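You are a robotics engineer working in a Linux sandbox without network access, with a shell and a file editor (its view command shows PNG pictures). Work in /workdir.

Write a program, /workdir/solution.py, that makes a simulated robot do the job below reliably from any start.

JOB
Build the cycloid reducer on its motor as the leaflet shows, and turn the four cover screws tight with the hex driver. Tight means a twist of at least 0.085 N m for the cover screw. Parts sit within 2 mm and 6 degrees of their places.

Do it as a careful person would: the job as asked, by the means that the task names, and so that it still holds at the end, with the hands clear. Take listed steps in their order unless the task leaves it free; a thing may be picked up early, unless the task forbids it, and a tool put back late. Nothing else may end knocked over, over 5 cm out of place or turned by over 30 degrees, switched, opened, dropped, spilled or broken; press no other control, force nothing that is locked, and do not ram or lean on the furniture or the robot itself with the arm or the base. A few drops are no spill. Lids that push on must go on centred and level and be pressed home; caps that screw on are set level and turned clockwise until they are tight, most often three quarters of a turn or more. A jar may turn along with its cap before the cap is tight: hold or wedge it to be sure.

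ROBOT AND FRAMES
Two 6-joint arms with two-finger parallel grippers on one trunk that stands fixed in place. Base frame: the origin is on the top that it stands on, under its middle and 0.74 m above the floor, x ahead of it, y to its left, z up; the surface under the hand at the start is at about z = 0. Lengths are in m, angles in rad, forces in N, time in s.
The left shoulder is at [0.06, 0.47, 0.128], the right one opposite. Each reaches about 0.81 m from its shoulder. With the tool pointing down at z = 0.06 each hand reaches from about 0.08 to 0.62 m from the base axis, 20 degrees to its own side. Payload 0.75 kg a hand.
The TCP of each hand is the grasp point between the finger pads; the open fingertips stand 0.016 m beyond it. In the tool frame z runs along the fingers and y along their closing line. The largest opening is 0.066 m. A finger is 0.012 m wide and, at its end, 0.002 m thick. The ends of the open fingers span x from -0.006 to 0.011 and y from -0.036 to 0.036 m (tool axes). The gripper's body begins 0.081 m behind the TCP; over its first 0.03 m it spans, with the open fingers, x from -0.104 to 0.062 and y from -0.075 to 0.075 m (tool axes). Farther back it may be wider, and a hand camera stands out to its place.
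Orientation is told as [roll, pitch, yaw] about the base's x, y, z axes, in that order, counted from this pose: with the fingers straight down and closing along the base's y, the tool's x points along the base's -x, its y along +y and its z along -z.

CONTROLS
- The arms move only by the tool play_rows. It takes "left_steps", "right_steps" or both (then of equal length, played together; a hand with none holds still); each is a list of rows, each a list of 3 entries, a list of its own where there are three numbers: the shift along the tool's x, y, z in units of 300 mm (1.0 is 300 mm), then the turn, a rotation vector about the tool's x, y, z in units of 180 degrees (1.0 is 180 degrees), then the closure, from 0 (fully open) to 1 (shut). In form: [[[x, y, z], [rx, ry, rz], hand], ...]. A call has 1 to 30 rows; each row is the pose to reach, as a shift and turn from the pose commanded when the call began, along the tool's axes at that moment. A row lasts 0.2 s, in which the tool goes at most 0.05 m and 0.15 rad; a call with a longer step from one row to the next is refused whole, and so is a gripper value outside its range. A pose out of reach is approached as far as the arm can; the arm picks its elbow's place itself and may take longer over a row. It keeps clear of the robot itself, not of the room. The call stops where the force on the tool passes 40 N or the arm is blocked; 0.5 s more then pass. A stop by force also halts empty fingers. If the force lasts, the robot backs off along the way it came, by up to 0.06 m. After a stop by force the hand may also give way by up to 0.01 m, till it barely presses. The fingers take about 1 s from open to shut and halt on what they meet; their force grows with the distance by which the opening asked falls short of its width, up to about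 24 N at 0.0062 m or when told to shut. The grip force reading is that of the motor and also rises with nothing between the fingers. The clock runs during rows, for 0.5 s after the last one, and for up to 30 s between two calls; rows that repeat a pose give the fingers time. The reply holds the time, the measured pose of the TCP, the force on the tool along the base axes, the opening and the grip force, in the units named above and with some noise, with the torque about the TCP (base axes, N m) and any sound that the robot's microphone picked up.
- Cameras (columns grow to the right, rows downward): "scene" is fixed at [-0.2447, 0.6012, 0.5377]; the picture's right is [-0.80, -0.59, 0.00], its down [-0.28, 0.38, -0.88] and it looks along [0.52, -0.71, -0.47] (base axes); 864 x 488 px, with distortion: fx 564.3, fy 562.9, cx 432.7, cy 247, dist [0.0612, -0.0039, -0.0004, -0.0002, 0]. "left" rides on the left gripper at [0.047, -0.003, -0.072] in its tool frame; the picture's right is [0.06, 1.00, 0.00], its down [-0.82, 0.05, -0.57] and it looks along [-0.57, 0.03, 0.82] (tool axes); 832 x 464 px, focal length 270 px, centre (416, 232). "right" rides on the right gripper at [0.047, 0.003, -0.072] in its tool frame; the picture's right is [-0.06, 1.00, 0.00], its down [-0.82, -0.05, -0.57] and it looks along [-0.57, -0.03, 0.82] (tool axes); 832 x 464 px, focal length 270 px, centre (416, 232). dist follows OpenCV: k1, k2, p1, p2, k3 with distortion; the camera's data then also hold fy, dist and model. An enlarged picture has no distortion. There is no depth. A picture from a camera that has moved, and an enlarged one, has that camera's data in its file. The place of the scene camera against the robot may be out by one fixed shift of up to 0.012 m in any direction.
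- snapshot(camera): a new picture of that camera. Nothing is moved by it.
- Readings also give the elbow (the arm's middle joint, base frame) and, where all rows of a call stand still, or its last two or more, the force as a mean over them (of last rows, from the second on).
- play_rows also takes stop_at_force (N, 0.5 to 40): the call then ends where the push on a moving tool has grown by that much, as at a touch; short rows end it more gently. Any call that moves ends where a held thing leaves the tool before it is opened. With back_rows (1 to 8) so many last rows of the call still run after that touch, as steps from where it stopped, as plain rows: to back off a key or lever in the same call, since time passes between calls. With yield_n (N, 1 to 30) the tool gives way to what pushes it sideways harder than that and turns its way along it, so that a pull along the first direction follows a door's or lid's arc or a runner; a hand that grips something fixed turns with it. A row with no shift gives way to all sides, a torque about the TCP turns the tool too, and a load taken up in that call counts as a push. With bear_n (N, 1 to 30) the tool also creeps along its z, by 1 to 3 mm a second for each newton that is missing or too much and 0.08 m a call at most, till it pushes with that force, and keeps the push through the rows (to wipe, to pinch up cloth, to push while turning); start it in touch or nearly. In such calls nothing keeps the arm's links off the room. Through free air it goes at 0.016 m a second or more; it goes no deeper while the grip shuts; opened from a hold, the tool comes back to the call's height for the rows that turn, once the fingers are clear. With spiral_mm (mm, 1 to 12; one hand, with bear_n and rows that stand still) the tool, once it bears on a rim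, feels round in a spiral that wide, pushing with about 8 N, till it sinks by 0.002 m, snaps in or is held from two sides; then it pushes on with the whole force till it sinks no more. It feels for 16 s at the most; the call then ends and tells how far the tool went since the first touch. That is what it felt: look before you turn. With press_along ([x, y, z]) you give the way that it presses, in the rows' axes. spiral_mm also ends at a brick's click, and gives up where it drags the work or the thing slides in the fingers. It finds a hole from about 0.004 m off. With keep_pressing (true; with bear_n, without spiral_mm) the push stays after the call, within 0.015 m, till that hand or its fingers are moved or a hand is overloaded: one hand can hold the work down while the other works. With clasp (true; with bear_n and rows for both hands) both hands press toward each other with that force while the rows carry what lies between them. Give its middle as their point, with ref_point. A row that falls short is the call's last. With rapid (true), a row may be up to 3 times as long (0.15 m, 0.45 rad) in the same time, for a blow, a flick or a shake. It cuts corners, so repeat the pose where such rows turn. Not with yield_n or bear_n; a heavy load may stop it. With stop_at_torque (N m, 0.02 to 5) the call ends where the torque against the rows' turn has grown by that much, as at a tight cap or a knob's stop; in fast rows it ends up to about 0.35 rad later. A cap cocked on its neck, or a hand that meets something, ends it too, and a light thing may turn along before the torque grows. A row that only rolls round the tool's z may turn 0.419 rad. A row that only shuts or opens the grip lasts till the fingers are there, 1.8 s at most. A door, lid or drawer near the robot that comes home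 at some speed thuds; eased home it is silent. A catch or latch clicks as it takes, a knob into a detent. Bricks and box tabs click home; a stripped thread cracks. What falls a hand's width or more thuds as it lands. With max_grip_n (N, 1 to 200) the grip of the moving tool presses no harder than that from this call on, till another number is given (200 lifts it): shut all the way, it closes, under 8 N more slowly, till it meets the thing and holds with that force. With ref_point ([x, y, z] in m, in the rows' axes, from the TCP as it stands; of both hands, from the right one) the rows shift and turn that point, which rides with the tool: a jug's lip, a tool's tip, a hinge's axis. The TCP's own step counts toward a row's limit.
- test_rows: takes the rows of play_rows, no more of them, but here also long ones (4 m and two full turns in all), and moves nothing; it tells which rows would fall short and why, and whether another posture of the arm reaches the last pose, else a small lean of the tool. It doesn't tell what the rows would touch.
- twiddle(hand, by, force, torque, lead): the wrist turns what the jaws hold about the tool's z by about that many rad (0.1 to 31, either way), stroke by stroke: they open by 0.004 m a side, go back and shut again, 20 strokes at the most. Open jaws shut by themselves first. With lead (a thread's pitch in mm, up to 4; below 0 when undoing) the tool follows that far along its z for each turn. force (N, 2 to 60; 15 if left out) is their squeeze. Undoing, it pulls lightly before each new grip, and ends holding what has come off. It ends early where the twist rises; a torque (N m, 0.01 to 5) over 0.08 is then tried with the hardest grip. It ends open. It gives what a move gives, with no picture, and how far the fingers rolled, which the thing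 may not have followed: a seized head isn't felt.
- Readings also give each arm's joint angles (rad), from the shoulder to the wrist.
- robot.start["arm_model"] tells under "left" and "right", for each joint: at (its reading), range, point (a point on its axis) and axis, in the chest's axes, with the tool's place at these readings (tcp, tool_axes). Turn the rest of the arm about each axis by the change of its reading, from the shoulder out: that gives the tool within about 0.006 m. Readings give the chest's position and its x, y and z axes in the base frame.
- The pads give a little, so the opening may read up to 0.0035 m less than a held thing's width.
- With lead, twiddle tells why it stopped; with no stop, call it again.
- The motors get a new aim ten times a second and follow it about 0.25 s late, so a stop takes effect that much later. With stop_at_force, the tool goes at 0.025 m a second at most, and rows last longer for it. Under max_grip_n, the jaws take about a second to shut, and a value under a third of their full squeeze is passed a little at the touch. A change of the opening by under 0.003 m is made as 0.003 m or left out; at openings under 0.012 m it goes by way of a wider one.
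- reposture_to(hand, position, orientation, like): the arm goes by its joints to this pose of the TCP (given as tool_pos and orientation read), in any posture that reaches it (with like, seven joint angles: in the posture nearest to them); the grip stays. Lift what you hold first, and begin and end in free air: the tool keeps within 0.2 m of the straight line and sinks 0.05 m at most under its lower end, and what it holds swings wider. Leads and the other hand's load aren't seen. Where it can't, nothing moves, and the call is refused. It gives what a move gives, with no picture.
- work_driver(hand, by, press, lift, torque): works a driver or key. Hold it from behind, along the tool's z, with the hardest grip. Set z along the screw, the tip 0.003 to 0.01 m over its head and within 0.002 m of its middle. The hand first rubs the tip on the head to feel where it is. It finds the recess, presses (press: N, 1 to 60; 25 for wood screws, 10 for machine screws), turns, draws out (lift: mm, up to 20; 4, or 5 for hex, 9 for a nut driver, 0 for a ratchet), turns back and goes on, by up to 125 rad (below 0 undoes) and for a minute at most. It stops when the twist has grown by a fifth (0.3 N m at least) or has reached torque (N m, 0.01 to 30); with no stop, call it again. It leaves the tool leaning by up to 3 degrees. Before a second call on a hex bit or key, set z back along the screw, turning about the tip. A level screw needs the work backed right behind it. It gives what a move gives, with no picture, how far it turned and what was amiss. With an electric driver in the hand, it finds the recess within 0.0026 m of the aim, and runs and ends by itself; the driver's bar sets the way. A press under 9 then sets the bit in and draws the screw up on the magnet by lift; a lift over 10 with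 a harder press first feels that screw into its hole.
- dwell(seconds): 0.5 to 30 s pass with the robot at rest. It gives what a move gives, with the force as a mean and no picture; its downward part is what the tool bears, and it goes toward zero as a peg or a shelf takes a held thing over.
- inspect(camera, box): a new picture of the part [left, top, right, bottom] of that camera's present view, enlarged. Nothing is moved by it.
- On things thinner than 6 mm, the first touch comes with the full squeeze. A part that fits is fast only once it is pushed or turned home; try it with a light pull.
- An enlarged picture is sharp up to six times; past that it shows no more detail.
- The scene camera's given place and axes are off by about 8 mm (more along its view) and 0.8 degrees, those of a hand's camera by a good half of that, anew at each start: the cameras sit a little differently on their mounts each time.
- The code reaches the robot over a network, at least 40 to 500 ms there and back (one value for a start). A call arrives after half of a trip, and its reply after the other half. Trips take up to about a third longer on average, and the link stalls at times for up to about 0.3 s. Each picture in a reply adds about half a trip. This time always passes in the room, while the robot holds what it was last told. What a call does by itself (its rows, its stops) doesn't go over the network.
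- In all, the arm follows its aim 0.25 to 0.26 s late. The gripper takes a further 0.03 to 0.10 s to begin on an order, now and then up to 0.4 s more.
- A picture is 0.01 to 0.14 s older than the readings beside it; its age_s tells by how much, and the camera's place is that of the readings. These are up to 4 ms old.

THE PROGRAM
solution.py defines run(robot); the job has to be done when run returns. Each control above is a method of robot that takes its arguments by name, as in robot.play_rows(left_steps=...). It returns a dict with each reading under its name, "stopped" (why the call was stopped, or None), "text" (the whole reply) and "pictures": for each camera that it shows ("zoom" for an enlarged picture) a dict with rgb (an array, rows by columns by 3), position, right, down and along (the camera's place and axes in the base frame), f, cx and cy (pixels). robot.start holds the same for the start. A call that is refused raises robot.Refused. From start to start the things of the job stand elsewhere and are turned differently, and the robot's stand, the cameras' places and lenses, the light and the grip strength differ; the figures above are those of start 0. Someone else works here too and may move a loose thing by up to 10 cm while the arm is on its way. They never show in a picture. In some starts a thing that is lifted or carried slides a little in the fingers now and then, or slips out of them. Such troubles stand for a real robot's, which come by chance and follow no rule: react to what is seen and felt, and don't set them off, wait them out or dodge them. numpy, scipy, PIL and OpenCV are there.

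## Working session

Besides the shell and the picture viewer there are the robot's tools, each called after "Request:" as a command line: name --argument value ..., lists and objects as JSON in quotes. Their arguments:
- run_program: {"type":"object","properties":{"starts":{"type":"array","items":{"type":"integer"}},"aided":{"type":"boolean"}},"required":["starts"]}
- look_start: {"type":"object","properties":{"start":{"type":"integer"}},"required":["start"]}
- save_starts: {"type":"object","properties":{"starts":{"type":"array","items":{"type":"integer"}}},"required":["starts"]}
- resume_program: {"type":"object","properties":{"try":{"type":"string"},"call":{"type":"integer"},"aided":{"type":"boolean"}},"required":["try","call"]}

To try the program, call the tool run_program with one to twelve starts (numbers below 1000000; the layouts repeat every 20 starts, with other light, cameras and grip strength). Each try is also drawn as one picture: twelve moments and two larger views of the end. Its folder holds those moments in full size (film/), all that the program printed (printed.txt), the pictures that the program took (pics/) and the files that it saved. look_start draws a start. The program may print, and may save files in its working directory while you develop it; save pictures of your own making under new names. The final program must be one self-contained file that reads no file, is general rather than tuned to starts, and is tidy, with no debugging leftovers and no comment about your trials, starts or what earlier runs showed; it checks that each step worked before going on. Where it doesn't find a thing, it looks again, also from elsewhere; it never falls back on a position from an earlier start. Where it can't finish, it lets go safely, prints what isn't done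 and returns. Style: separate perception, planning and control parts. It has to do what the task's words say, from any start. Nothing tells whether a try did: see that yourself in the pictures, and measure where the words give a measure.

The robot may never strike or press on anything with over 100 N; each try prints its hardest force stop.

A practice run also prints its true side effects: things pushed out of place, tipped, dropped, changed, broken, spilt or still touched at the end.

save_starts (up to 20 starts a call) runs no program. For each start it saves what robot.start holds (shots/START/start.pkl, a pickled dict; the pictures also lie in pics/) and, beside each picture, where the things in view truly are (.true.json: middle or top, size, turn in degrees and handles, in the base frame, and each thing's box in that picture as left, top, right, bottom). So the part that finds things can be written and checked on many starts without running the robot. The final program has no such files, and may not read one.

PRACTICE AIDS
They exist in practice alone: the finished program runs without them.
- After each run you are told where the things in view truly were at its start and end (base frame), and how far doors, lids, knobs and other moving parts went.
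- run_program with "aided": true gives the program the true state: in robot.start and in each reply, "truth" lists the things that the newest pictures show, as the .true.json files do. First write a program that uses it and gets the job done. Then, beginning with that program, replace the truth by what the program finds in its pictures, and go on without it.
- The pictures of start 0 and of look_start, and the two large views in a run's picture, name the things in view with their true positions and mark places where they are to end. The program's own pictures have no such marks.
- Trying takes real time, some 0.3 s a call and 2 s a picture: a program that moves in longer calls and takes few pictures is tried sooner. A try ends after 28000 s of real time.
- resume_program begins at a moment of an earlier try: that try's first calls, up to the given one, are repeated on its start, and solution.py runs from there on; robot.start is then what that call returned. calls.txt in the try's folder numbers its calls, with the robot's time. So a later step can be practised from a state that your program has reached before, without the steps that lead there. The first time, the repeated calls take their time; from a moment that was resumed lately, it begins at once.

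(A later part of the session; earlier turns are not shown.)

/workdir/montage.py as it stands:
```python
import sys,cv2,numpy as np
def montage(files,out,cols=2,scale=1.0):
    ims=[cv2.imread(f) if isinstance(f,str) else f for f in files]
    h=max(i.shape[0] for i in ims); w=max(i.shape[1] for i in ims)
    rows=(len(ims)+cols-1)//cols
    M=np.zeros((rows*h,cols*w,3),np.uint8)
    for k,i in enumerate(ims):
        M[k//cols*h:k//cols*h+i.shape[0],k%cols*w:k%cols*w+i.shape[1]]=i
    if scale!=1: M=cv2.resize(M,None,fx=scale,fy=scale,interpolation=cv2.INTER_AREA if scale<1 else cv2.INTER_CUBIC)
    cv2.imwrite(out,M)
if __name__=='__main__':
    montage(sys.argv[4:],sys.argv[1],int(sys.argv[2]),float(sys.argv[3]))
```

```bash
cd /workdir && cat src/d_chain.py src/d_chain2.py src/f_arm.py
```

```text
# ======================================================================================
# Planning: the arm's chain of joints
# ======================================================================================


class Chain:
    """Base, shoulder, elbow, forearm roll, wrist pitch and spin, signed as they are read."""

    UPPER, FORE, HAND, BEND = 0.30585, 0.30, 0.1997, 0.196
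    LOW = np.array([-3.054, -1.815, 0.035, -3.054, -1.833, -3.054])
    HIGH = np.array([3.054, 1.222, 3.107, 3.054, 2.199, 3.054])
    GIVE = np.array([0, 10.9, 10.5, 40.6, 14.9, 0]) * 1e-3
    FRICTION = np.array([2.4, 3.3, 6.7, 3.1, 3.4, 2.7]) * 1e-3
    LOAD_FRICTION = np.array([0, 0.56, 0.07, 0.2, 0.2, 0])

    def __init__(self, side):
        self.outward = 1 if side == "left" else -1
        self.shoulder = np.array([0.06, 0.47 * self.outward, 0.128])
        self.signs = np.array([-self.outward, 1, 1, -self.outward, 1, -self.outward])
        self.offsets, self.tip = np.zeros(6), np.zeros(6)

    def frames(self, angles):
        """The hand's pose, and a point on each joint's axis with the direction of that axis."""
        q = np.asarray(angles) * self.signs
        base = rot_z(q[0])
        fore = base @ rot_y(q[1] + q[2])
        rolled = fore @ rot_z(q[3])
        hand = rolled @ rot_y(q[4]) @ rot_z(q[5])
        elbow = self.shoulder + self.UPPER * (base @ rot_y(q[1] + self.BEND))[:, 2]
        wrist = elbow + self.FORE * fore[:, 2]
        points = np.array([self.shoulder, self.shoulder, elbow, wrist, wrist, wrist])
        axes = np.array([UP, base[:, 1], base[:, 1], fore[:, 2], rolled[:, 1], hand[:, 2]]) * self.signs[:, None]
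        return pose(wrist + self.HAND * hand[:, 2], hand), points, axes

    def hand(self, angles):
        return self.frames(angles)[0]

    def command(self, angles, senses=0.0):
        """The pose to command so that the soft joints come to these angles, moving in these senses (-1 to 1)."""
        hand, points, axes = self.frames(angles)
        levers = hand[:3, 3] - points + 1.89 * (points[3] - points)
        levers[:2] += 1.82 * (points[2] - points[:2])
        sag = self.GIVE * np.cross(axes, levers)[:, 2]
        return self.hand(angles + sag + senses * (self.FRICTION + self.LOAD_FRICTION * np.abs(sag)))

    def angles(self, hand):
        """The joint angles for a pose of the hand, elbow up; None beyond the arm's length."""
        wrist = hand[:3, 3] - self.HAND * hand[:3, 2] - self.shoulder
        bend = (wrist @ wrist - self.UPPER ** 2 - self.FORE ** 2) / (2 * self.UPPER * self.FORE)
        if abs(bend) >= 1:
            return None
        bend, base = math.acos(bend), heading(wrist)
        lean = math.atan2(math.hypot(*wrist[:2]), wrist[2])
        lean -= math.atan2(self.FORE * math.sin(bend), self.UPPER + self.FORE * math.cos(bend))
        rest = (rot_z(base) @ rot_y(lean + bend)).T @ hand[:3, :3]
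        return self.signs * [base, lean - self.BEND, bend + self.BEND, math.atan2(rest[1, 2], rest[0, 2]),
                             math.acos(min(1.0, rest[2, 2])), math.atan2(rest[2, 1], -rest[2, 0])]

    def true_hand(self, angles):
        """Where the fingers really are at these readings."""
        return self.hand(angles + self.offsets) @ twist_pose(self.tip)

    def reach(self, hand):
        """The readings at which the fingers really have this pose; None where they can't."""
        angles = self.angles(hand @ inverse(twist_pose(self.tip)))
        return None if angles is None else angles - self.offsets


class Calibration:
    """Finds both arms' joint offsets, and the motor's place, from the views that they had of it."""

    ARM_SPREAD = np.r_[1.5, 1.5, 2.0, 3.0, 3.0, 4.0] * DEG, np.r_[[0.7 * MM] * 3, [0.25 * DEG] * 3]
    VIEW_SPREAD = np.r_[[0.25 * MM] * 3, [0.1 * DEG] * 3]

    def __init__(self, chains):
        self.chains, self.sightings, self.motor = chains, [], None

    def add(self, chain, angles, fit):
        """Takes in a fit of the motor that was made with the arm at these angles."""
        if self.motor is None:
            self.motor = pose([*fit.pose[:2, 3], PLATE_HEIGHT], rot_z(heading(fit.pose[:3, 0])))
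        spread = np.linalg.inv(fit.information + np.eye(6)) + np.diag(self.VIEW_SPREAD ** 2)
        self.sightings.append((chain, angles, inverse(chain.true_hand(angles)) @ fit.pose, np.linalg.inv(spread)))
        for width in (1e4, 100, 30, 12):
            self.refine(width)

    def refine(self, width):
        stiffness = np.r_[np.tile(np.concatenate(self.ARM_SPREAD) ** -2.0, 2), 1, 1, 1]
        values = np.concatenate([np.r_[chain.offsets, chain.tip] for chain in self.chains] + [np.zeros(3)])
        matrix, pull = np.diag(stiffness), stiffness * values
        turn = self.motor[:3, :3]
        for chain, angles, in_hand, information in self.sightings:
            hand, points, axes = chain.frames(angles + chain.offsets)
            seen = chain.true_hand(angles) @ in_hand
            miss = pose_twist(inverse(self.motor) @ seen)
            points, axes = np.vstack([points, [hand[:3, 3]] * 3]), np.vstack([axes, hand[:3, :3].T])
            turns = np.hstack([np.cross(axes, seen[:3, 3] - points) @ turn, axes @ turn])
            shifts = np.hstack([hand[:3, :3].T @ turn, np.zeros((3, 3))])
            rows, first = np.zeros((27, 6)), 12 * self.chains.index(chain)
            rows[first:first + 12] = np.vstack([turns[:6], shifts, turns[6:]])
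            rows[24:] = -np.eye(6)[[0, 1, 5]]
            weighted = rows @ information / (1 + miss @ information @ miss / width)
            matrix += weighted @ rows.T
            pull += weighted @ miss
        values -= np.linalg.solve(matrix, pull)
        for index, chain in enumerate(self.chains):
            chain.offsets, chain.tip = values[12 * index:12 * index + 12].reshape(2, 6)
        self.motor = self.motor @ pose([*values[24:26], 0], rot_z(values[26]))


# ======================================================================================
# Control: one arm with its hand and camera
# ======================================================================================

FULL_OPENING = 0.066


class Trouble(Exception):
    """A step did not go as planned."""


class Arm:
    """Moves one arm.  Poses are those of the real fingers; aim is the pose last commanded, as it is read."""

    def __init__(self, robot, side):
        self.robot, self.side, self.chain = robot, side, Chain(side)
        self.note(robot.start)
        self.closure, self.trim = 0.0, np.zeros(6)
        self.lose_aim()
        self.lens = View(robot.start["pictures"][side])
        self.mount = inverse(self.reading) @ self.lens.camera

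    def note(self, reply):
        self.reply = reply
        turn = Rotation.from_euler("xyz", reply[self.side + "_orientation"]).as_matrix() @ FINGERS_DOWN
        self.reading = pose(reply[self.side + "_tool_pos"], turn)
        self.opening = reply[self.side + "_grip_width"]
        angles = self.chain.angles(self.reading)
        self.angles = np.delete(reply[self.side + "_joint angles"], 2) if angles is None else angles
        return reply

    def lose_aim(self):
        self.aim, self.sought, self.sure = self.chain.command(self.angles), self.angles, False

    @property
    def hand(self):
        return self.chain.true_hand(self.angles)

    def play(self, aims, **options):
        """Commands these poses, in rows short enough; False where the robot stopped on the way."""
        rows = []
        for last, aim in zip([self.aim] + aims, aims):
            step = difference(aim, last)
            count = math.ceil(max(norm(step[:3]) / 0.048, norm(step[3:]) / 0.145, 1))
            rows += [between(last, aim, (k + 1) / count) for k in range(count)]
        while rows:
            twists = []
            while rows and len(twists) < 30 and (not twists or norm(twists[-1][3:]) < 2.6):
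                last = rows.pop(0)
                twists.append(pose_twist(inverse(self.aim) @ last))
            steps = [[(twist[:3] / 0.3).tolist(), (twist[3:] / math.pi).tolist(), self.closure] for twist in twists]
            reply = self.note(self.robot.play_rows(**{self.side + "_steps": steps}, **options))
            self.aim = last
            if reply["stopped"] or "out of reach" in reply["text"]:
                self.lose_aim()
                return False
        return True

    def move(self, postures, **options):
        """Goes through these joint angles row by row, making up for the joints' sag and friction."""
        aims = [self.chain.command(angles, np.clip((angles - earlier) / 0.002, -1, 1))
                for angles, earlier in zip(postures, [self.sought] * 3 + postures)]
        self.sought = postures[-1]
        return self.play([pose(aim[:3, 3] + self.trim[:3], rot(self.trim[3:]) @ aim[:3, :3]) for aim in aims], **options)

    def jump(self, angles):
        """Goes by the joints, through free air, which also makes the commanded pose known."""
        aim = self.chain.command(angles)
        turn = Rotation.from_matrix(aim[:3, :3] @ FINGERS_DOWN).as_euler("xyz")
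        self.note(self.robot.reposture_to(hand=self.side, position=aim[:3, 3].tolist(), orientation=turn.tolist(),
                                          like=np.insert(angles, 2, 0).tolist()))
        self.aim, self.sought, self.sure = aim, angles, True

    def travel(self, obstacles, goal, load=None):
        """Goes to these joint angles round the obstacles."""
        if not self.sure:
            self.jump(self.angles)
        corners = plan_route(obstacles, self.chain, self.angles, goal, self.opening, load)
        if corners is None:
            raise Trouble("no clear way for the %s arm" % self.side)
        postures = [self.angles]
        for corner in corners:
            postures += row_steps(self.chain, postures[-1], corner) + [corner]
        self.trim = np.zeros(6)
        return self.move(postures)

    def glide(self, hand, step=0.03, turn=0.1, **options):
        """Goes straight to a pose, by at most this shift and turn a row."""
        start = self.chain.true_hand(self.sought)
        way = difference(hand, start)
        count = math.ceil(max(norm(way[:3]) / step, norm(way[3:]) / turn, 1) - 1e-6)
        return self.move([self.chain.reach(between(start, hand, (k + 1) / count)) for k in range(count)], **options)

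    def settle(self, hand, tolerance=0.5 * MM, point=(0, 0, 0), tries=6):
        """Corrects the pose in free air till this point of the hand is within tolerance of its place."""
        for attempt in range(tries):
            self.sought = self.angles
            self.glide(hand, 0.01)
            miss = apply(hand, point) - apply(self.hand, point)
            print('    settle',np.round(miss*1000,2))
            if norm(miss * (1, 1, 0.4)) < tolerance:
                break
            self.trim += 0.3 * difference(hand, self.hand)
        self.sought = self.angles

    def grip(self, opening, **options):
        self.closure = float(np.clip(1 - opening / FULL_OPENING, 0, 1))
        self.play([self.aim], **options)

    def picture(self, box):
        view = View(self.robot.inspect(camera=self.side, box=[float(edge) for edge in box])["pictures"]["zoom"])
        view.camera = self.hand @ self.mount
        block_fingers(view, self.hand, self.opening)
        return view

    def look(self, point, radius):
        """An enlarged picture of what lies within radius of this point."""
        local = apply(inverse(self.hand @ self.mount), point)
        size = np.array([self.lens.width, self.lens.height])
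        half = size / 2 / np.clip(size[1] / 2 * local[2] ** 2 / norm(local) / radius / self.lens.f, 1, 6)
        middle = np.clip(self.lens.pixels(local), half, size - half)
        return self.picture([*(middle - half), *(middle + half)])

    def find_mount(self):
        """Finds the camera's seat on the hand from where it sees the open fingertips."""
        view = self.picture([187, 20, 645, 275.4])
        view.blocked[:] = 0
        way = unit(self.hand[:3, 3] - view.camera[:3, 3])
        guesses = [shifted(self.hand, depth * MM * way) for depth in (0, -4, 4, -8, 8, -12, 12)]
        fit = locate([view], finger_shape(self.opening), guesses, 0.02, [0.006] * 3 + [0.009] * 3, 0.7 * MM, 4)
        if fit.share > 0.8:
            self.mount = inverse(fit.pose) @ view.camera
        return fit.share > 0.8
```

```bash
cd /workdir && cat src/e1_plan.py src/e2_scene.py
```

```text
# ======================================================================================
# Planning: keeping clear of things
# ======================================================================================


@functools.lru_cache(64)
def hand_spheres(opening):
    """Spheres (x, y, z, radius; hand frame) that fill the gripper at this opening."""
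    spheres = []
    for z in (17, 13, 8, 2, -5, -13, -22, -32, -43, -55, -68):
        back, front, inner, outer = (np.interp(-z, (-17, 8, 50, 81), edge) for edge in (
            (-1.5, -10.5, -25, -25), (8.6, 13.4, 22, 25), (0, 2.5, 5, 5), (1.8, 12.9, 32, 30)))
        spheres += [(x, side * (opening / 2 / MM + y), z, 0 if z > -10 else 3)
                    for x in np.linspace(back, front, 3) for y in (inner, outer) for side in (-1, 1)]
    spheres += [(x, y, -98, 22) for x in (-4, 24) for y in (-60, -30, 0, 30, 60)]
    spheres += [(47, 0, -92, 17), (-80, 0, -125, 35), (-42, 0, -112, 22), (0, 0, -140, 38), (0, 0, -200, 45)]
    return np.array(spheres) * MM


class Obstacles:
    """The bench top and a set of slabs."""

    def __init__(self, slabs):
        self.middles = np.array([middle for middle, _, _ in slabs])
        self.halves = np.array([half for _, half, _ in slabs])
        self.radii = np.array([radius for _, _, radius in slabs])

    def distances(self, points, chosen=slice(None)):
        """From each chosen slab (rows) to each point (columns)."""
        middles = self.middles[chosen]
        beyond = np.abs((points - middles[:, None, :3, 3]) @ middles[:, :3, :3]) - self.halves[chosen, None]
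        x, y, up = np.moveaxis(beyond, 2, 0)
        out = np.hypot(np.maximum(x, 0), np.maximum(y, 0)) + np.minimum(np.maximum(x, y), 0) - self.radii[chosen, None]
        return np.hypot(np.maximum(out, 0), np.maximum(up, 0)) + np.minimum(np.maximum(out, up), 0)

    def gaps(self, points, radii=0.0, bench=True):
        """How much room each of these spheres has, counted up to 0.05 m."""
        middle = points.mean(0)
        near = self.distances(middle[None])[:, 0] < (np.linalg.norm(points - middle, axis=1) + radii).max() + 0.05
        room = self.distances(points, near).min(0, initial=1.0)
        return np.minimum((np.minimum(room, points[:, 2]) if bench else room) - radii, 0.05)

    def hand_gaps(self, hand, opening):
        spheres = hand_spheres(round(opening, 3))
        return self.gaps(apply(hand, spheres[:, :3]), spheres[:, 3])

    def arm_gap(self, chain, angles, opening, load=None):
        """The least room of the arm, its hand and the points (hand frame) of what that holds."""
        hand, joints, _ = chain.frames(angles + chain.offsets)
        forearm = joints[2] + np.linspace(0, 0.85, 6)[:, None] * (joints[3] - joints[2])
        gap = min(self.hand_gaps(hand, opening).min(), self.gaps(forearm, 0.04).min())
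        return gap if load is None else min(gap, self.gaps(apply(hand, load)).min())


def strain(chain, angles):
    """0 for an easy posture, growing toward the joints' ends and the singular postures; inf beyond."""
    if angles is None:
        return math.inf
    room = np.r_[angles - chain.LOW, chain.HIGH - angles, angles[2] - chain.BEND - 0.1, angles[4] - 0.15]
    return math.inf if room.min() < 0.08 else float(np.sum(np.maximum(1 - room / 0.5, 0) ** 2))


def row_steps(chain, start, goal, shift=0.04, turn=0.12):
    """The joint angles on the straight way from start to goal, at most this shift and turn apart."""
    hands = [chain.hand(start + share * (goal - start)) for share in np.linspace(0, 1, 7)]
    steps = [difference(a, b) for a, b in zip(hands, hands[1:])]
    count = max(1, math.ceil(6 * max(max(norm(step[:3]) / shift, norm(step[3:]) / turn) for step in steps)))
    return [start + (k + 1) / count * (goal - start) for k in range(count)]


def raised(chain, angles, lift):
    """The posture with the hand lifted, and drawn in toward the shoulder as far as that takes."""
    hand = shifted(chain.hand(angles), lift * UP)
    inward = unit((chain.shoulder - hand[:3, 3]) * (1, 1, 0))
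    for pull in np.arange(0, 0.2, 0.01):
        higher = chain.angles(shifted(hand, pull * inward))
        if strain(chain, higher) < math.inf and np.abs(higher - angles).max() < 1.5:
            return higher
    return angles


def plan_route(obstacles, chain, start, goal, opening, load=None):
    """Corners (joint angles) of a clear way from start to goal, or None."""
    ends = [(chain.hand(end)[:3, 3], obstacles.arm_gap(chain, end, opening, load)) for end in (start, goal)]

    @functools.cache
    def shortfall(a, b):
        worst = 0.0
        for angles in row_steps(chain, np.array(a), np.array(b), 0.012, 0.07):
            place = chain.hand(angles)[:3, 3]
            wanted = min([0.022] + [0.8 * gap - 0.001 + 0.25 * norm(place - end) for end, gap in ends])
            worst = max(worst, wanted - obstacles.arm_gap(chain, angles, opening, load))
            if worst > 0.015:
                break
        return worst

    def length(corners):
        return sum(norm((np.array(b) - a) * (3, 3, 2, 0.7, 1, 0.5)) for a, b in zip(corners, corners[1:]))

    lifts = (0, 0.03, 0.07, 0.12, 0.18)
    firsts, lasts = ({tuple(raised(chain, end, lift) if lift else end) for lift in lifts} for end in (start, goal))
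    middles = [[]] + [[tuple(np.r_[base, -0.35, 1.6, 0, 1.6, (start[5] + goal[5]) / 2])]
                      for base in (start[0], goal[0], (start[0] + goal[0]) / 2, 0.5)]
    routes = sorted(([tuple(start), first, *middle, last, tuple(goal)]
                     for first in firsts for last in lasts for middle in middles), key=length)
    for allowed in (0.0, 0.007, 0.014):
        for corners in routes:
            legs = [(a, b) for a, b in zip(corners, corners[1:]) if a != b]
            if all(shortfall(a, b) <= allowed for a, b in legs):
                return [np.array(b) for _, b in legs]
    return None


# ======================================================================================
# Planning: views and grasps
# ======================================================================================

PAD = np.array([3.0, 0, 14.0]) * MM
PLAY = 0.009


def vantage(chain, mount, point, rotation, distance, off_axis=14 * DEG):
    """The joint angles at which the camera sees the point from this distance, clear of the fingers."""
    sight = mount[:3, 3] + distance * np.array([-math.sin(off_axis), 0, math.cos(off_axis)])
    return chain.reach(pose(point - rotation @ sight, rotation))


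def grasp_pose(kind, yaw, pitch):
    """The hand in the frame of a standing part."""
    rotation = hand_rotation(yaw, pitch)
    height = kind.floor + 3 * MM * math.cos(pitch) + 5 * MM * abs(math.sin(pitch))
    return pose(height * UP - rotation @ PAD, rotation)


def approach_cost(obstacles, chain, hand, opening, rise):
    """How awkward it is to come straight down to this pose from rise above it; inf where it can't be done."""
    postures = [chain.reach(shifted(hand, lift * UP)) for lift in (rise, rise / 2, 0)]
    cost = max(strain(chain, angles) for angles in postures)
    if cost == math.inf or np.abs(postures[0] - postures[-1]).max() > 0.8:
        return math.inf
    depth = -hand_spheres(round(opening, 3))[:, 2]
    wanted = np.interp(depth, (-0.017, 0.0, 0.08), (0.001, 0.003, 0.007))
    spare = min((obstacles.hand_gaps(shifted(hand, lift * UP), opening) / wanted).min() for lift in (0, 0.012, rise))
    if spare < 0.3 or obstacles.arm_gap(chain, postures[0], opening) < 0.001:
        return math.inf
    return cost + 1.5 * max(0.0, 1.5 - spare) ** 2 + 0.1 * abs(postures[-1][3])


# ======================================================================================
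# Planning: what stands where
# ======================================================================================

MOTOR_SLABS = ([slab(-60, -49, 2, (84, 64)), slab(-49, 0, 8, (55, 55)), slab(0, 16, 5), slab(0, 27, 3)]
               + [slab(0, 21, 3, at=at) for at in PINS] + [slab(0, 29, 9, at=at) for at in POSTS])
RACK_SLABS = [slab(0, 15, 0, (80, 11.5)), slab(0, 6, 0, (93, 11.5))]
STAND_SLABS = [slab(0, 45, 0, (18, 18)), slab(0, 6, 0, (31, 18))]
LEAFLET_SLABS = [(pose([0.094, 0, 0.121], rot_y(28.5 * DEG)), np.array([0.025, 0.214, 0.154]), 0.0),
                 slab(0, 120, 0, (60, 214), (135, 0))]
ROBOT_SLABS = ([slab(0, 44, 50), slab(0, 102, 36), (pose([-0.093, 0, 0.4], rot_y(-0.3)), np.array([0, 0, 0.33]), 0.02)]
               + [slab(0, high, radius, at=(60, y)) for high, radius in ((24, 110), (104, 86), (155, 54)) for y in (-470, 470)])


def placed(slabs, placement):
    return [(placement @ middle, half, radius) for middle, half, radius in slabs]


class Thing:
    def __init__(self, kind, placement):
        self.kind, self.pose, self.seated = kind, placement, False

    @property
    def middle(self):
        return apply(self.pose, self.kind.middle)


class Scene:
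    """The fixtures, by name, and the loose and the fitted parts."""

    SLABS = {"motor": MOTOR_SLABS, "rack": RACK_SLABS, "stand": STAND_SLABS, "leaflet": LEAFLET_SLABS}

    def __init__(self):
        self.fixtures, self.things = {}, []

    def obstacles(self, without=None, also=()):
        slabs = ROBOT_SLABS + list(also)
        for name, placement in self.fixtures.items():
            slabs += placed(self.SLABS[name], placement)
        for thing in self.things:
            if thing is not without:
                slabs += placed(thing.kind.slabs, thing.pose)
        return Obstacles(slabs)
```

```bash
cd /workdir && cat ex.py
```

```text
"""dev experiment helpers on top of production Arm"""
import sys,os,pickle,time
from sol import *
from s3 import NAMES
np.set_printoptions(linewidth=200,suppress=True,precision=2)
def mmdeg(t): return np.round(np.asarray(t)*[1000,1000,1000,57.3,57.3,57.3],2)
def ok(A,H,m=0.06):
    q=A.chain.reach(H)
    return q is not None and (q>A.chain.LOW+m).all() and (q<A.chain.HIGH-m).all() and q[4]>0.25 and q[2]>0.4
def vant(point,R,dist,ang=14*DEG):
    return pose(np.array(point)-R@(np.array([.047,0,-.072])+dist*np.array([-math.sin(ang),0,math.cos(ang)])),R)
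def go(A,H): A.jump(A.chain.reach(H))
def line(A,H,step=.045,hold=0,sag=None,**kw):
    T=A.chain.hand(A.chain.reach(H)+(A.SAG if sag is None else sag));d=difference(T,A.aim);n=max(1,math.ceil(max(norm(d[:3])/step,norm(d[3:])/.135)))
    return A.play([between(A.aim,T,(k+1)/n) for k in range(n)]+[T]*hold,**kw)
def grip(A,w,hold=1,**kw):
    A.closure=float(np.clip(1-w/FULL_OPENING,0,1));return A.play([A.aim]*hold,**kw)
def dwell(A,t): return A.note(A.robot.dwell(seconds=t))
def park(A): go(A,pose([.3,.44*A.chain.outward,.32],hand_rotation(0)))
def sv(name,v):
    cv2.imwrite(name+'.png',v.rgb[...,::-1]);v._blurred={};pickle.dump(v,open(name+'.pkl','wb'))
def truth(r): 
    o={}
    for t in r['truth']: o.setdefault(NAMES[t['name']],[]).append(t)
    return o
def setup(robot,key,M0=None):
    if 'left' not in robot.start.get('pictures',{}) or 'right' not in robot.start['pictures']:
        a,b=robot.snapshot(camera='left'),robot.snapshot(camera='right');c=robot.dwell(seconds=.5);c['pictures']={**a['pictures'],**b['pictures']};robot.start=c
    L,R=Arm(robot,'left'),Arm(robot,'right');f='/workdir/v/cal%s.pkl'%key
    if os.path.exists(f):
        d,M=pickle.load(open(f,'rb'))
        for A,x in zip((L,R),d): A.chain.offsets,A.chain.tip,A.mount=x
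        return L,R,M
    park(L);park(R);cal=Calibration([L.chain,R.chain]);M=pose([*M0,PLATE_HEIGHT],rot_z(-math.pi/2))
    for A in(L,R):
        print(A.find_mount());az=heading(M[:3,3]-A.chain.shoulder);k=0
        for yaw,pitch,dist in((0,-.2,.22),(.9,-.1,.2),(-.9,-.1,.2),(0,-.6,.19),(1.6,0,.19),(-1.6,0,.19),(0,.2,.18),(.7,-.5,.2),(-.7,-.5,.2),(0,0,.17),(.5,.3,.2),(-.5,.3,.2)):
            H=vant(M[:3,3],hand_rotation(az+yaw,pitch),dist)
            if not ok(A,H) or H[0,3]>.4: continue
            go(A,H);dwell(A,.5);v=A.look(M[:3,3],.075)
            fit=locate([v],motor_shape(),[M@pose(rotation=rot_z(a)) for a in (0,-.05,.05,-.1,.1)],0.03 if k<3 else 0.008,[.01,.01,.01,.06,.06,.1],grain=1.5*MM)
            print(A.side,'%.2f'%fit.share,mmdeg(pose_twist(inverse(M)@fit.pose)));k+=1
            if fit.share>.55: cal.add(A.chain,A.angles,fit);M=cal.motor
        park(A)
    pickle.dump(([(A.chain.offsets,A.chain.tip,A.mount) for A in(L,R)],M),open(f,'wb'))
    return L,R,M
def settle(A,H,tol=.4*MM,tries=3,verbose=False):
    q=A.chain.reach(H);rates=np.linalg.solve(A.chain.jacobian(q),[0,0,-1,0,0,0]);sg=np.where(np.abs(rates)>.3,np.sign(rates),1)
    lag=A.SAG+sg*A.FRICTION
    for k in range(tries):
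        A.play([A.chain.hand(q+lag-sg*A.SLACK*x) for x in(.5,1,1,1,.6,.3,.12,.04,0)])
        e=difference(H,A.hand)
        if verbose: print('  settle',mmdeg(e))
        if norm(e[:2])<tol and norm(e[3:])<.4*DEG or k==tries-1: break
        lag=lag+(q-A.angles)
    A.lag=lag+(q-A.angles)*0;return lag
def down(A,H,n,hold=0,**kw):
    """straight line in n rows with the present lag"""
    H0=A.chain.true_hand(A.chain.angles(A.aim)-A.lag)
    return A.play([A.chain.hand(A.chain.reach(between(H0,H,min(1,(k+1)/n)))+A.lag) for k in range(n+hold)],**kw)
def find(A,shape,T,rad,h,yaws=(0,),reach=.008,free=False,name=None):
    v=A.look(T[:3,3]+[0,0,h],rad)
    f=locate([v],shape,[T@pose(rotation=rot_z(a)) for a in yaws],reach,[.005,.005,.003,.1 if free else .003,.1 if free else .003,.1 if len(yaws)>1 else .001],grain=.6*MM if rad<.025 else 1.2*MM)
    if name:
        from dv import overlay
        sv(name,v);cv2.imwrite(name+'_o.png',overlay(v,shape,f.pose))
    return f
def st(A,r=None): return 'w %.1f gf %s F %s T %s %s'%(A.opening*1000,A.reply[A.side+'_gripper_force'],A.reply[A.side+'_force'],A.reply[A.side+'_torque'],A.reply['stopped'])
KINDS={k.name:k for k in(ROLLER,CAM,DISC,FLANGE,BEARING,COVER,SCREW,DRIVER)}
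def lying(xy,yaw):
    R=rot_z(yaw)@rot_y(81*DEG);return pose(np.array([*xy,.0042])-R@[0,0,.011],R)
def scene1(M):
    S=Scene();S.fixtures=dict(motor=M,rack=pose([.149,-.156,0],rot_z(math.pi/2)),stand=pose([.2353,-.1572,0],rot_z(math.pi/2)),leaflet=pose([.427,.053,0]))
    for k,x,y,a in[('roller',.106,.341,0),('roller',.3,.196,0),('roller',.121,.119,0),('roller',.175,.146,0),('roller',.389,.178,0),('roller',.285,-.041,0),('roller',.39,.3,0),('cam',.129,.072,150),('disc',.037,.204,-143),('flange',.221,.356,86),('bearing',.353,-.18,0),('cover',.37,-.313,-113)]:
        S.things.append(Thing(KINDS[k],pose([x+.001,y-.002,0],rot_z(a*DEG))))
    S.things.append(Thing(DRIVER,pose([.2353,-.1572,.004])))
    for x,y,a in((.093,-.04,-166),(.196,-.077,-14),(.171,-.219,-72),(.378,.037,63)): S.things.append(Thing(SCREW,lying((x+.001,y-.002),(a-90)*DEG)))
    return S
def plan(S,arms,t,target,rise):
    O=S.obstacles(t);own=Obstacles(placed(t.kind.slabs[:-1] or [slab(-9,-8,1)],np.eye(4)));best=(math.inf,);k=t.kind;w=k.width+PLAY;ys=np.arange(24)*15*DEG;per=max(1,round(k.period/(15*DEG)))
    for A in arms:
        for p in np.array([0,-12,12,-24,24,-36,36])*DEG:
            if .8*abs(p)>best[0]: continue
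            G=[grasp_pose(k,y,p) for y in ys]
            a=np.array([approach_cost(O,A.chain,t.pose@g,w,.04) for g in G])
            if a.min()==math.inf: continue
            b=np.array([approach_cost(O,A.chain,target@g,w,rise) for g in G])
            for i in range(24):
                for j in range(i%per,24,per):
                    dq=0 if a[i]+b[j]==math.inf else .05*norm(A.chain.reach(t.pose@G[i])-A.chain.reach(target@G[j]))
                    c=a[i]+b[j]+.8*abs(p)+dq
                    if c<best[0]: best=(c,A,G[i],ys[j]-ys[i],p)
    return best
def fitpart(A,k,T,yaws=(0,),reach=.008,spread=(.005,.005,.003,.003,.003,.1),name=None,shape=None):
    v=A.look(apply(T,k.middle),k.size+.006);shape=shape or k.shape;spread=list(spread)
    if not k.period: spread[5]=.001
    f=locate([v],shape,[T@pose(rotation=rot_z(a)) for a in yaws],reach,spread,grain=.6*MM if k.size<.025 else 1.2*MM)
    if name:
        from dv import overlay
        cv2.imwrite(name+'_o.png',overlay(v,shape,f.pose));sv(name,v)
    return f
def observe(S,A,t,R0,tilt=0,name=None,**kw):
    O=S.obstacles();best=(math.inf,None);d=.13+1.2*t.kind.size
    for y in np.arange(24)*15*DEG:
        for p in ((-.75,-.6,-.45,1.1,.95) if tilt else (0,-.2,.2,-.4,.4)):
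            R=hand_rotation(y,p);q=vantage(A.chain,A.mount,t.middle,R,d);c=strain(A.chain,q)+.3*norm(rot_vector(R@R0.T))
            if c<best[0] and O.arm_gap(A.chain,q,A.opening)>.015: best=(c,q)
    A.travel(O,best[1]);return fitpart(A,t.kind,t.pose,name=name,**kw)
def transfer(S,arms,t,target,entry,name,rise=None):
    k=t.kind;rise=rise or entry+.03
    c,A,G,turn,p=plan(S,arms,t,target,rise);print(name,A.side,'cost %.2f pitch %.0f'%(c,p/DEG))
    for B in arms:
        if B is not A and abs(B.hand[1,3])<.4: B.travel(S.obstacles(),B.chain.reach(pose([.3,.44*B.chain.outward,.32],hand_rotation(0))))
    A.grip(FULL_OPENING)
    f=observe(S,A,t,(t.pose@G)[:3,:3],k is FLANGE,name=name+'_a',yaws=np.arange(-2,3)*.1 if k.period else(0,));print('  seen %.2f'%f.share,mmdeg(difference(f.pose,t.pose)));t.pose=f.pose
    H=t.pose@G;A.travel(S.obstacles(),A.chain.reach(shifted(H,.04*UP)))
    f=fitpart(A,k,t.pose,name=name+'_b',reach=.003,spread=(.003,.003,.002,.003,.003,.003 if k is FLANGE else .05),shape=flange_shape(False) if k is FLANGE else None);print('  near %.2f'%f.share,mmdeg(difference(f.pose,t.pose)));t.pose=f.pose
    H=t.pose@G;A.grip(k.width+PLAY);A.settle(shifted(H,(k.height-k.floor+.004)*UP));A.glide(H,.004);print('  at',mmdeg(difference(A.hand,H)))
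    A.grip(0);print('  shut',mmdeg(difference(A.hand,H)),st(A));held=inverse(A.hand)@t.pose
    A.glide(shifted(H,.04*UP));target=target@pose(rotation=rot_z(turn))
    def check(n):
        f=fitpart(A,k,A.hand@held,name=n,reach=.003,spread=(.003,.003,.003,.05,.05,.002 if k is FLANGE else .05),shape=flange_shape(False) if k is FLANGE else None);h=inverse(A.hand)@f.pose;print('  held %.2f'%f.share,mmdeg(pose_twist(inverse(held)@h)));return h
    held=check(name+'_c');A.travel(S.obstacles(t),A.chain.reach(shifted(target,rise*UP)@inverse(held)),apply(held,k.points));held=check(None)
    at=lambda z:shifted(target,z*UP)@inverse(held)
    A.settle(at(entry+.004));z=entry+.004;print('  over',mmdeg(difference(A.hand,at(z))))
    while z>-.005:
        z-=.005;A.glide(at(z),.0025);e=difference(A.hand,at(0));print('   z %.0f'%(z*1000),mmdeg(e),A.reply[A.side+'_force'])
        if e[2]-z>.008: break
    held=check(name+'_d');A.glide(shifted(A.sought,(e[2]-z)*UP));A.grip(k.width+PLAY);A.glide(shifted(A.sought,.04*UP));t.pose=target
    f=fitpart(A,k,target,name=name+'_e',reach=.002,spread=(.001,.001,.005,.02,.02,.05),shape=flange_shape(False) if k is FLANGE else None);print('  end %.2f'%f.share,mmdeg(pose_twist(inverse(M0[0])@f.pose)),mmdeg(difference(f.pose,target)))
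    return f.pose
M0=[None]
_play=Arm.play
def play(s,aims,**kw):
    r=_play(s,aims,**kw);x=[l for l in s.reply['text'].split('\n') if not l.startswith(('stops so far','time','left_','right_','chest','left joints','right joints'))]
    if x: print('   TEXT',x,'err',mmdeg(difference(s.reading,s.aim)),s.reading[:3,3]*1000)
    return r
Arm.play=play

def seat1(S,M,n):
    T=S.things
    P=[M@pose([*PINS[k]*MM,0]) for k in range(7)]+[M@pose([.003,0,0]),M@pose([.003,0,0],rot_z(30*DEG)),M@pose([0,0,.0005],rot_z(30*DEG)),M@pose([0,0,.022]),M@pose([0,0,.026])]
    for t,p in zip(T[:n],P): t.pose=p
def pick(S,arms,t,target,rise,name):
    k=t.kind
    c,A,G,turn,p=plan(S,arms,t,target,rise);print(name,A.side,'cost %.2f pitch %.0f'%(c,p/DEG))
    for B in arms:
        if B is not A and abs(B.hand[1,3])<.4: B.travel(S.obstacles(),B.chain.reach(pose([.3,.44*B.chain.outward,.32],hand_rotation(0))))
    A.grip(FULL_OPENING)
    f=observe(S,A,t,(t.pose@G)[:3,:3],k is FLANGE,name=name+'_a',yaws=np.arange(-2,3)*.1 if k.period else(0,));print('  seen %.2f'%f.share,mmdeg(difference(f.pose,t.pose)));t.pose=f.pose
    H=t.pose@G;A.travel(S.obstacles(),A.chain.reach(shifted(H,.04*UP)))
    f=fitpart(A,k,t.pose,name=name+'_b',reach=.003,spread=(.003,.003,.002,.003,.003,.05));print('  near %.2f'%f.share,mmdeg(difference(f.pose,t.pose)));t.pose=f.pose
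    H=t.pose@G;A.grip(k.width+PLAY);A.settle(shifted(H,(k.height-k.floor+.004)*UP));A.glide(H,.004);print('  at',mmdeg(difference(A.hand,H)))
    A.grip(0);print('  shut',mmdeg(difference(A.hand,H)),st(A));held=inverse(A.hand)@t.pose
    A.glide(shifted(H,.04*UP));target=target@pose(rotation=rot_z(turn))
    held=check(A,k,held,name+'_c');A.travel(S.obstacles(t),A.chain.reach(shifted(target,rise*UP)@inverse(held)),apply(held,k.points));held=check(A,k,held,None)
    return A,held,target
def check(A,k,held,n):
    f=fitpart(A,k,A.hand@held,name=n,reach=.003,spread=(.003,.003,.003,.05,.05,.05));h=inverse(A.hand)@f.pose;print('  held %.2f'%f.share,mmdeg(pose_twist(inverse(held)@h)));return h

def screw_grasp(flip,lean):
    """hand in the frame of a lying screw"""
    p=-lean if flip else lean;R=hand_rotation(math.pi*flip,p);corner=np.array([8.6,0,17.] if flip else [-1.25,0,16.7])*MM
    T=pose(rotation=rot_y(81*DEG));head=apply(T,[0,0,.019])
    return inverse(T)@pose(head-.004*UP-R@corner,R)
def plan_screw(S,arms,t,targets):
    O=S.obstacles(t);out=[]
    for A in arms:
        for flip,leans in((0,(10,20,30)),(1,(10,20,30,40))):
            for lean in leans:
                G=screw_grasp(flip,lean*DEG);a=approach_cost(Obstacles0(O),A.chain,t.pose@G,.02,.03)
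                if a==math.inf: continue
                for i,T in targets:
                    for y in np.arange(24)*15*DEG:
                        b=approach_cost(O,A.chain,T@pose(rotation=rot_z(y))@G,.02,.035)
                        if b<math.inf: out.append((a+b-.5*lean*DEG,A,flip,lean,i,y))
    return sorted(out,key=lambda x:x[0])
def Obstacles0(O): return O
def relag(A,H):
    A.lag=A.chain.angles(A.aim)-A.angles
def settle2(A,H,n=2,v=True):
    q=A.chain.reach(H);rates=np.linalg.solve(A.chain.jacobian(q),[0,0,-1,0,0,0]);sg=np.where(np.abs(rates)>.3,np.sign(rates),1)
    lag=A.SAG+sg*A.FRICTION
    for k in range(n):
        ps=row_steps(A.chain,A.chain.angles(A.aim),q+lag-sg*A.SLACK)
        A.follow(ps+[q+lag-sg*A.SLACK*x for x in(1,1,1,.6,.3,.12,.04,0)]);A.lag=lag
        if v: print('  settle',mmdeg(difference(A.hand,H)))
        lag=lag+(q-A.angles)
def see_screw(S,A,t,R0,name):
    O=S.obstacles();best=(math.inf,None)
    for y in np.arange(24)*15*DEG:
        for p in (0,-.2,.2,-.4,.4):
            R=hand_rotation(y,p);q=vantage(A.chain,A.mount,t.middle,R,.14);c=strain(A.chain,q)+.3*norm(rot_vector(R@R0.T))
            if c<best[0] and O.arm_gap(A.chain,q,A.opening)>.012: best=(c,q)
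    A.travel(O,best[1]);v=A.look(t.middle,.03);yaw=heading(t.pose[:3,2])
    f=locate([v],SCREW.shape,[lying(t.middle[:2],yaw+a) for a in np.arange(0,360,15)*DEG],.012,[.001,.005,.005,.2,.02,.01],grain=.6*MM)
    from dv import overlay
    cv2.imwrite(name+'_o.png',overlay(v,SCREW.shape,f.pose));print('  screw %.2f'%f.share,apply(f.pose,SCREW.middle)*1000,heading(f.pose[:3,2])/DEG,math.acos(f.pose[2,2])/DEG)
    t.pose=lying(apply(f.pose,SCREW.middle)[:2],heading(f.pose[:3,2]))
def take_screw(S,A,t,G,name):
    H=t.pose@G;A.travel(S.obstacles(),A.chain.reach(shifted(H,.03*UP)));A.grip(.02);settle2(A,shifted(H,.014*UP))
    f=fitpart(A,SCREW,t.pose,name=name+'_b',reach=.003,spread=(.002,.002,.002,.03,.01,.01));print('  near %.2f'%f.share,mmdeg(difference(f.pose,t.pose)))
    A.glide(H,.003);print('  at',mmdeg(difference(A.hand,H)),st(A));A.grip(0);print('  shut',mmdeg(difference(A.hand,H)),st(A));held=inverse(A.hand)@t.pose
    A.glide(shifted(H,.035*UP));return check(A,SCREW,held,name+'_c')
def driver_grasp(yaw,lean,h=.088):
    R=hand_rotation(yaw,-lean);return pose(h*UP-R@[.002,0,.004],R)
def TX(r): return [l for l in r['text'].split('\n') if not l.startswith(('stops so far','time','left_','right_','chest'))]
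def screws(robot,side='left'):
    return [(t['foot_top_z'][1],t['yaw'],t['tilt']) for t in robot.snapshot(camera=side).get('truth',[]) if 'screw' in t['name'] and t['centre'][2]>.05]
def head_shape(): return Shape(.4).cylinder(5,16,21.5).ring(5,21.5).ring(3.4,22).ring(5,16.1)
def see_driver(A,held,name=None):
    T=A.hand@held;v=A.look(apply(T,[0,0,.03]),.055);v.blocked[:]=0
    Hc=pose([0,0,.088]);sh=Shape().add(DRIVER.shape,inverse(Hc));f=locate([v],sh,[T@Hc],.003,[.0005,.0005,.0003,.03,.03,.02],.7*MM);h=inverse(A.hand)@f.pose@inverse(Hc)
    print('   driver %.2f'%f.share,mmdeg(pose_twist(inverse(held)@h)))
    return h
```

```bash
cd /workdir; cat dv.py; cat build.py; ls start0/pics; cat runs/034_start1/printed.txt | cut -c1-220 | head -90
```

```text
"""dev helpers on top of sol"""
import pickle,glob,json,sys,time
from sol import *
from montage import montage
np.set_printoptions(linewidth=200,suppress=True,precision=4)
def overlay(view,shape,T,im=None,col=(255,0,255),r=14):
    im=view.rgb[...,::-1].copy() if im is None else im
    _,px,_=visible_edges(view,shape,T)
    for u in px: cv2.circle(im,tuple(np.round((u-0.5)*16).astype(int).tolist()),r,col,-1,cv2.LINE_AA,4)
    return im
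def darkmask(v,th=50):
    g=cv2.GaussianBlur(v.rgb.max(2),(0,0),1.5)<th
    g=cv2.morphologyEx(g.astype(np.uint8),cv2.MORPH_OPEN,np.ones((int(v.f/20),)*2,np.uint8))
    v.blocked=cv2.dilate(g,np.ones((7,7),np.uint8)); return v
def mmdeg(t): return np.round(np.asarray(t)*[1000,1000,1000,57.3,57.3,57.3],2)
def loadpic(f):
    j=json.load(open(f[:-4]+'.json')); p={k:(np.array(v) if isinstance(v,list) else v) for k,v in j.items()}; p['rgb']=cv2.imread(f)[...,::-1].copy(); return p
import glob,sys
src=''.join(open(f).read() for f in sorted(glob.glob('/workdir/src/*.py')))
open('/workdir/sol.py','w').write(src.rstrip()+'\n')
000_left.json
000_left.png
000_right.json
000_right.png
000_scene.json
000_scene.png
   driver 0.72 [ 0.16  0.84 -0.12  0.53 -1.06 -0.13]
   driver 0.80 [-1.    0.12  0.62  0.03  0.46  0.18]
head 0.89 [-0.99 -0.4  -0.34 -1.21 -0.11 -0.  ]
    settle [-1.08 -0.03  1.33]
    settle [-0.71 -0.36  1.22]
    settle [-0.06  0.18  1.43]
    settle [ 0.12 -0.04 -1.07]
over [-0.12  0.04  5.07 -0.   -0.09  0.03]
down [-0.61  1.32  0.74  0.64  0.2  -0.21] w 25.8 gf 33.3 F [4.8, 12.1, 8.4] T [-0.56, 0.05, 0.09] None
[(0.105, -62.0, 0)]
 turn [-1.23  1.48  0.76  0.84 -0.21  0.21] w 25.8 gf 32.6 F [4.4, 12.1, 5.1] T [-0.26, 0.17, 0.01] None [(0.105, -63.0, 0)]
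 turn [-1.27  1.57  0.84  0.76 -0.17  0.06] w 25.8 gf 32.8 F [-3.1, -13.0, -1.1] T [0.15, 0.09, 0.0] None [(0.105, -64.0, 0)]
 turn [-1.2   2.27  0.69  0.97 -0.36  0.27] w 25.8 gf 33.3 F [-2.8, -15.0, 0.0] T [0.09, 0.1, 0.09] None [(0.105, -68.0, 0)]
up [-1.98  0.63  7.83  0.1   0.09  0.18]
   driver 0.80 [-1.28 -0.08  0.46 -0.06  0.85 -0.06]
back [ 1.08  0.16  7.96  0.17 -0.04 -0.16]
    settle [-0.06 -0.59  1.84]
    settle [ 0.48  0.48 -2.56]
    settle [-0.22  0.53  1.73]
    settle [ 0.28 -0.22 -2.85]
    settle [ 0.23 -0.06  2.24]
    settle [-0.52  1.2   1.92]
over [ 0.52 -1.2   2.08 -0.23 -0.08 -0.16]
down [ 0.06 -0.01 -0.05  0.49  0.13 -0.19] w 25.8 gf 33.3 F [3.5, 4.9, 5.5] T [-0.44, -0.04, 0.02] None
[(0.105, -68.0, 0)]
 turn [ 0.42  0.92 -0.26  0.72  0.18  0.12] w 25.8 gf 32.9 F [4.5, 13.1, 5.7] T [-0.46, 0.22, 0.04] None [(0.105, -68.0, 0)]
 turn [ 0.56  1.18 -2.59  0.66 -0.27  0.03] w 25.8 gf 32.7 F [-2.4, -13.5, -3.0] T [0.25, -0.03, 0.03] None [(0.105, -81.0, 0)]
 turn [ 1.1   1.09 -2.64  0.56 -0.06 -0.15] w 25.8 gf 33.2 F [-1.2, -13.2, -4.5] T [0.29, 0.0, 0.1] None [(0.105, -101.0, 0)]
up [-0.52 -0.35  7.25  0.12  0.15 -0.25]
   driver 0.82 [-1.41 -0.27 -0.07 -0.21  1.01 -0.1 ]
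back [-0.07 -0.61  9.5   0.09  0.13 -0.09]
    settle [ 0.09 -0.53 -0.5 ]
    settle [ 0.25 -0.77 -0.31]
    settle [-0.15  0.29  0.19]
over [ 0.15 -0.29  3.81  0.    0.01 -0.07]
down [-0.62  1.89 -0.11  0.77  0.28 -0.23] w 25.8 gf 33.2 F [4.8, 9.8, 10.5] T [-0.55, 0.0, 0.1] None
[(0.105, -102.0, 0)]
 turn [ 0.18  1.38 -0.54  0.57 -0.27  0.31] w 25.8 gf 33.7 F [5.1, 12.8, 4.8] T [-0.43, 0.18, 0.05] None [(0.105, -112.0, 0)]
 turn [ 0.7   1.16 -0.3   0.65 -0.08  0.1 ] w 25.8 gf 33.5 F [-2.7, -14.5, -0.5] T [0.07, 0.07, 0.04] None [(0.105, -118.0, 0)]
 turn [ 1.19  1.06 -0.43  0.52 -0.53  0.26] w 25.8 gf 33.5 F [-2.1, -13.9, -1.0] T [0.1, 0.06, 0.1] None [(0.105, -128.0, 0)]
up [-0.88  0.22 11.72  0.16  0.   -0.  ]
   driver 0.82 [-1.92 -0.17  0.12 -0.13  1.42 -0.21]
back [ 0.79 -0.06  8.43 -0.11  0.05 -0.24]
    settle [ 0.31 -0.89 -1.41]
    settle [-0.9   0.46  0.97]
    settle [-1.04  0.53  0.86]
    settle [-0.66 -0.32 -1.62]
    settle [-0.57 -0.43 -1.83]
    settle [0.52 1.05 1.58]
over [-0.52 -1.05  2.42 -0.26  0.2  -0.07]
down [-0.19  0.67 -0.68  0.52  0.41 -0.61] w 25.8 gf 32.9 F [6.2, 9.8, 8.7] T [-0.51, 0.01, 0.1] None
[(0.105, -128.0, 0)]
 turn [ 0.26  0.81 -0.51  0.9  -0.03  0.14] w 25.8 gf 33.3 F [5.2, 13.1, 4.0] T [-0.33, 0.18, 0.07] None [(0.105, -130.0, 0)]
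 turn [ 0.58  0.84 -2.59  0.49 -0.05  0.09] w 25.8 gf 32.8 F [-2.2, -11.9, -2.2] T [0.3, -0.02, 0.05] None [(0.105, -140.0, 0)]
 turn [ 1.04  0.66 -2.9   0.53  0.07 -0.11] w 25.8 gf 32.4 F [-1.0, -12.7, -2.3] T [0.35, 0.06, 0.05] None [(0.105, -161.0, 0)]
up [-1.63 -0.36  8.67  0.05  0.33  0.06]
   driver 0.82 [-0.86 -0.05  0.04 -0.03  0.58  0.03]
back [-0.74 -1.19  8.34 -0.09 -0.12  0.23]
```

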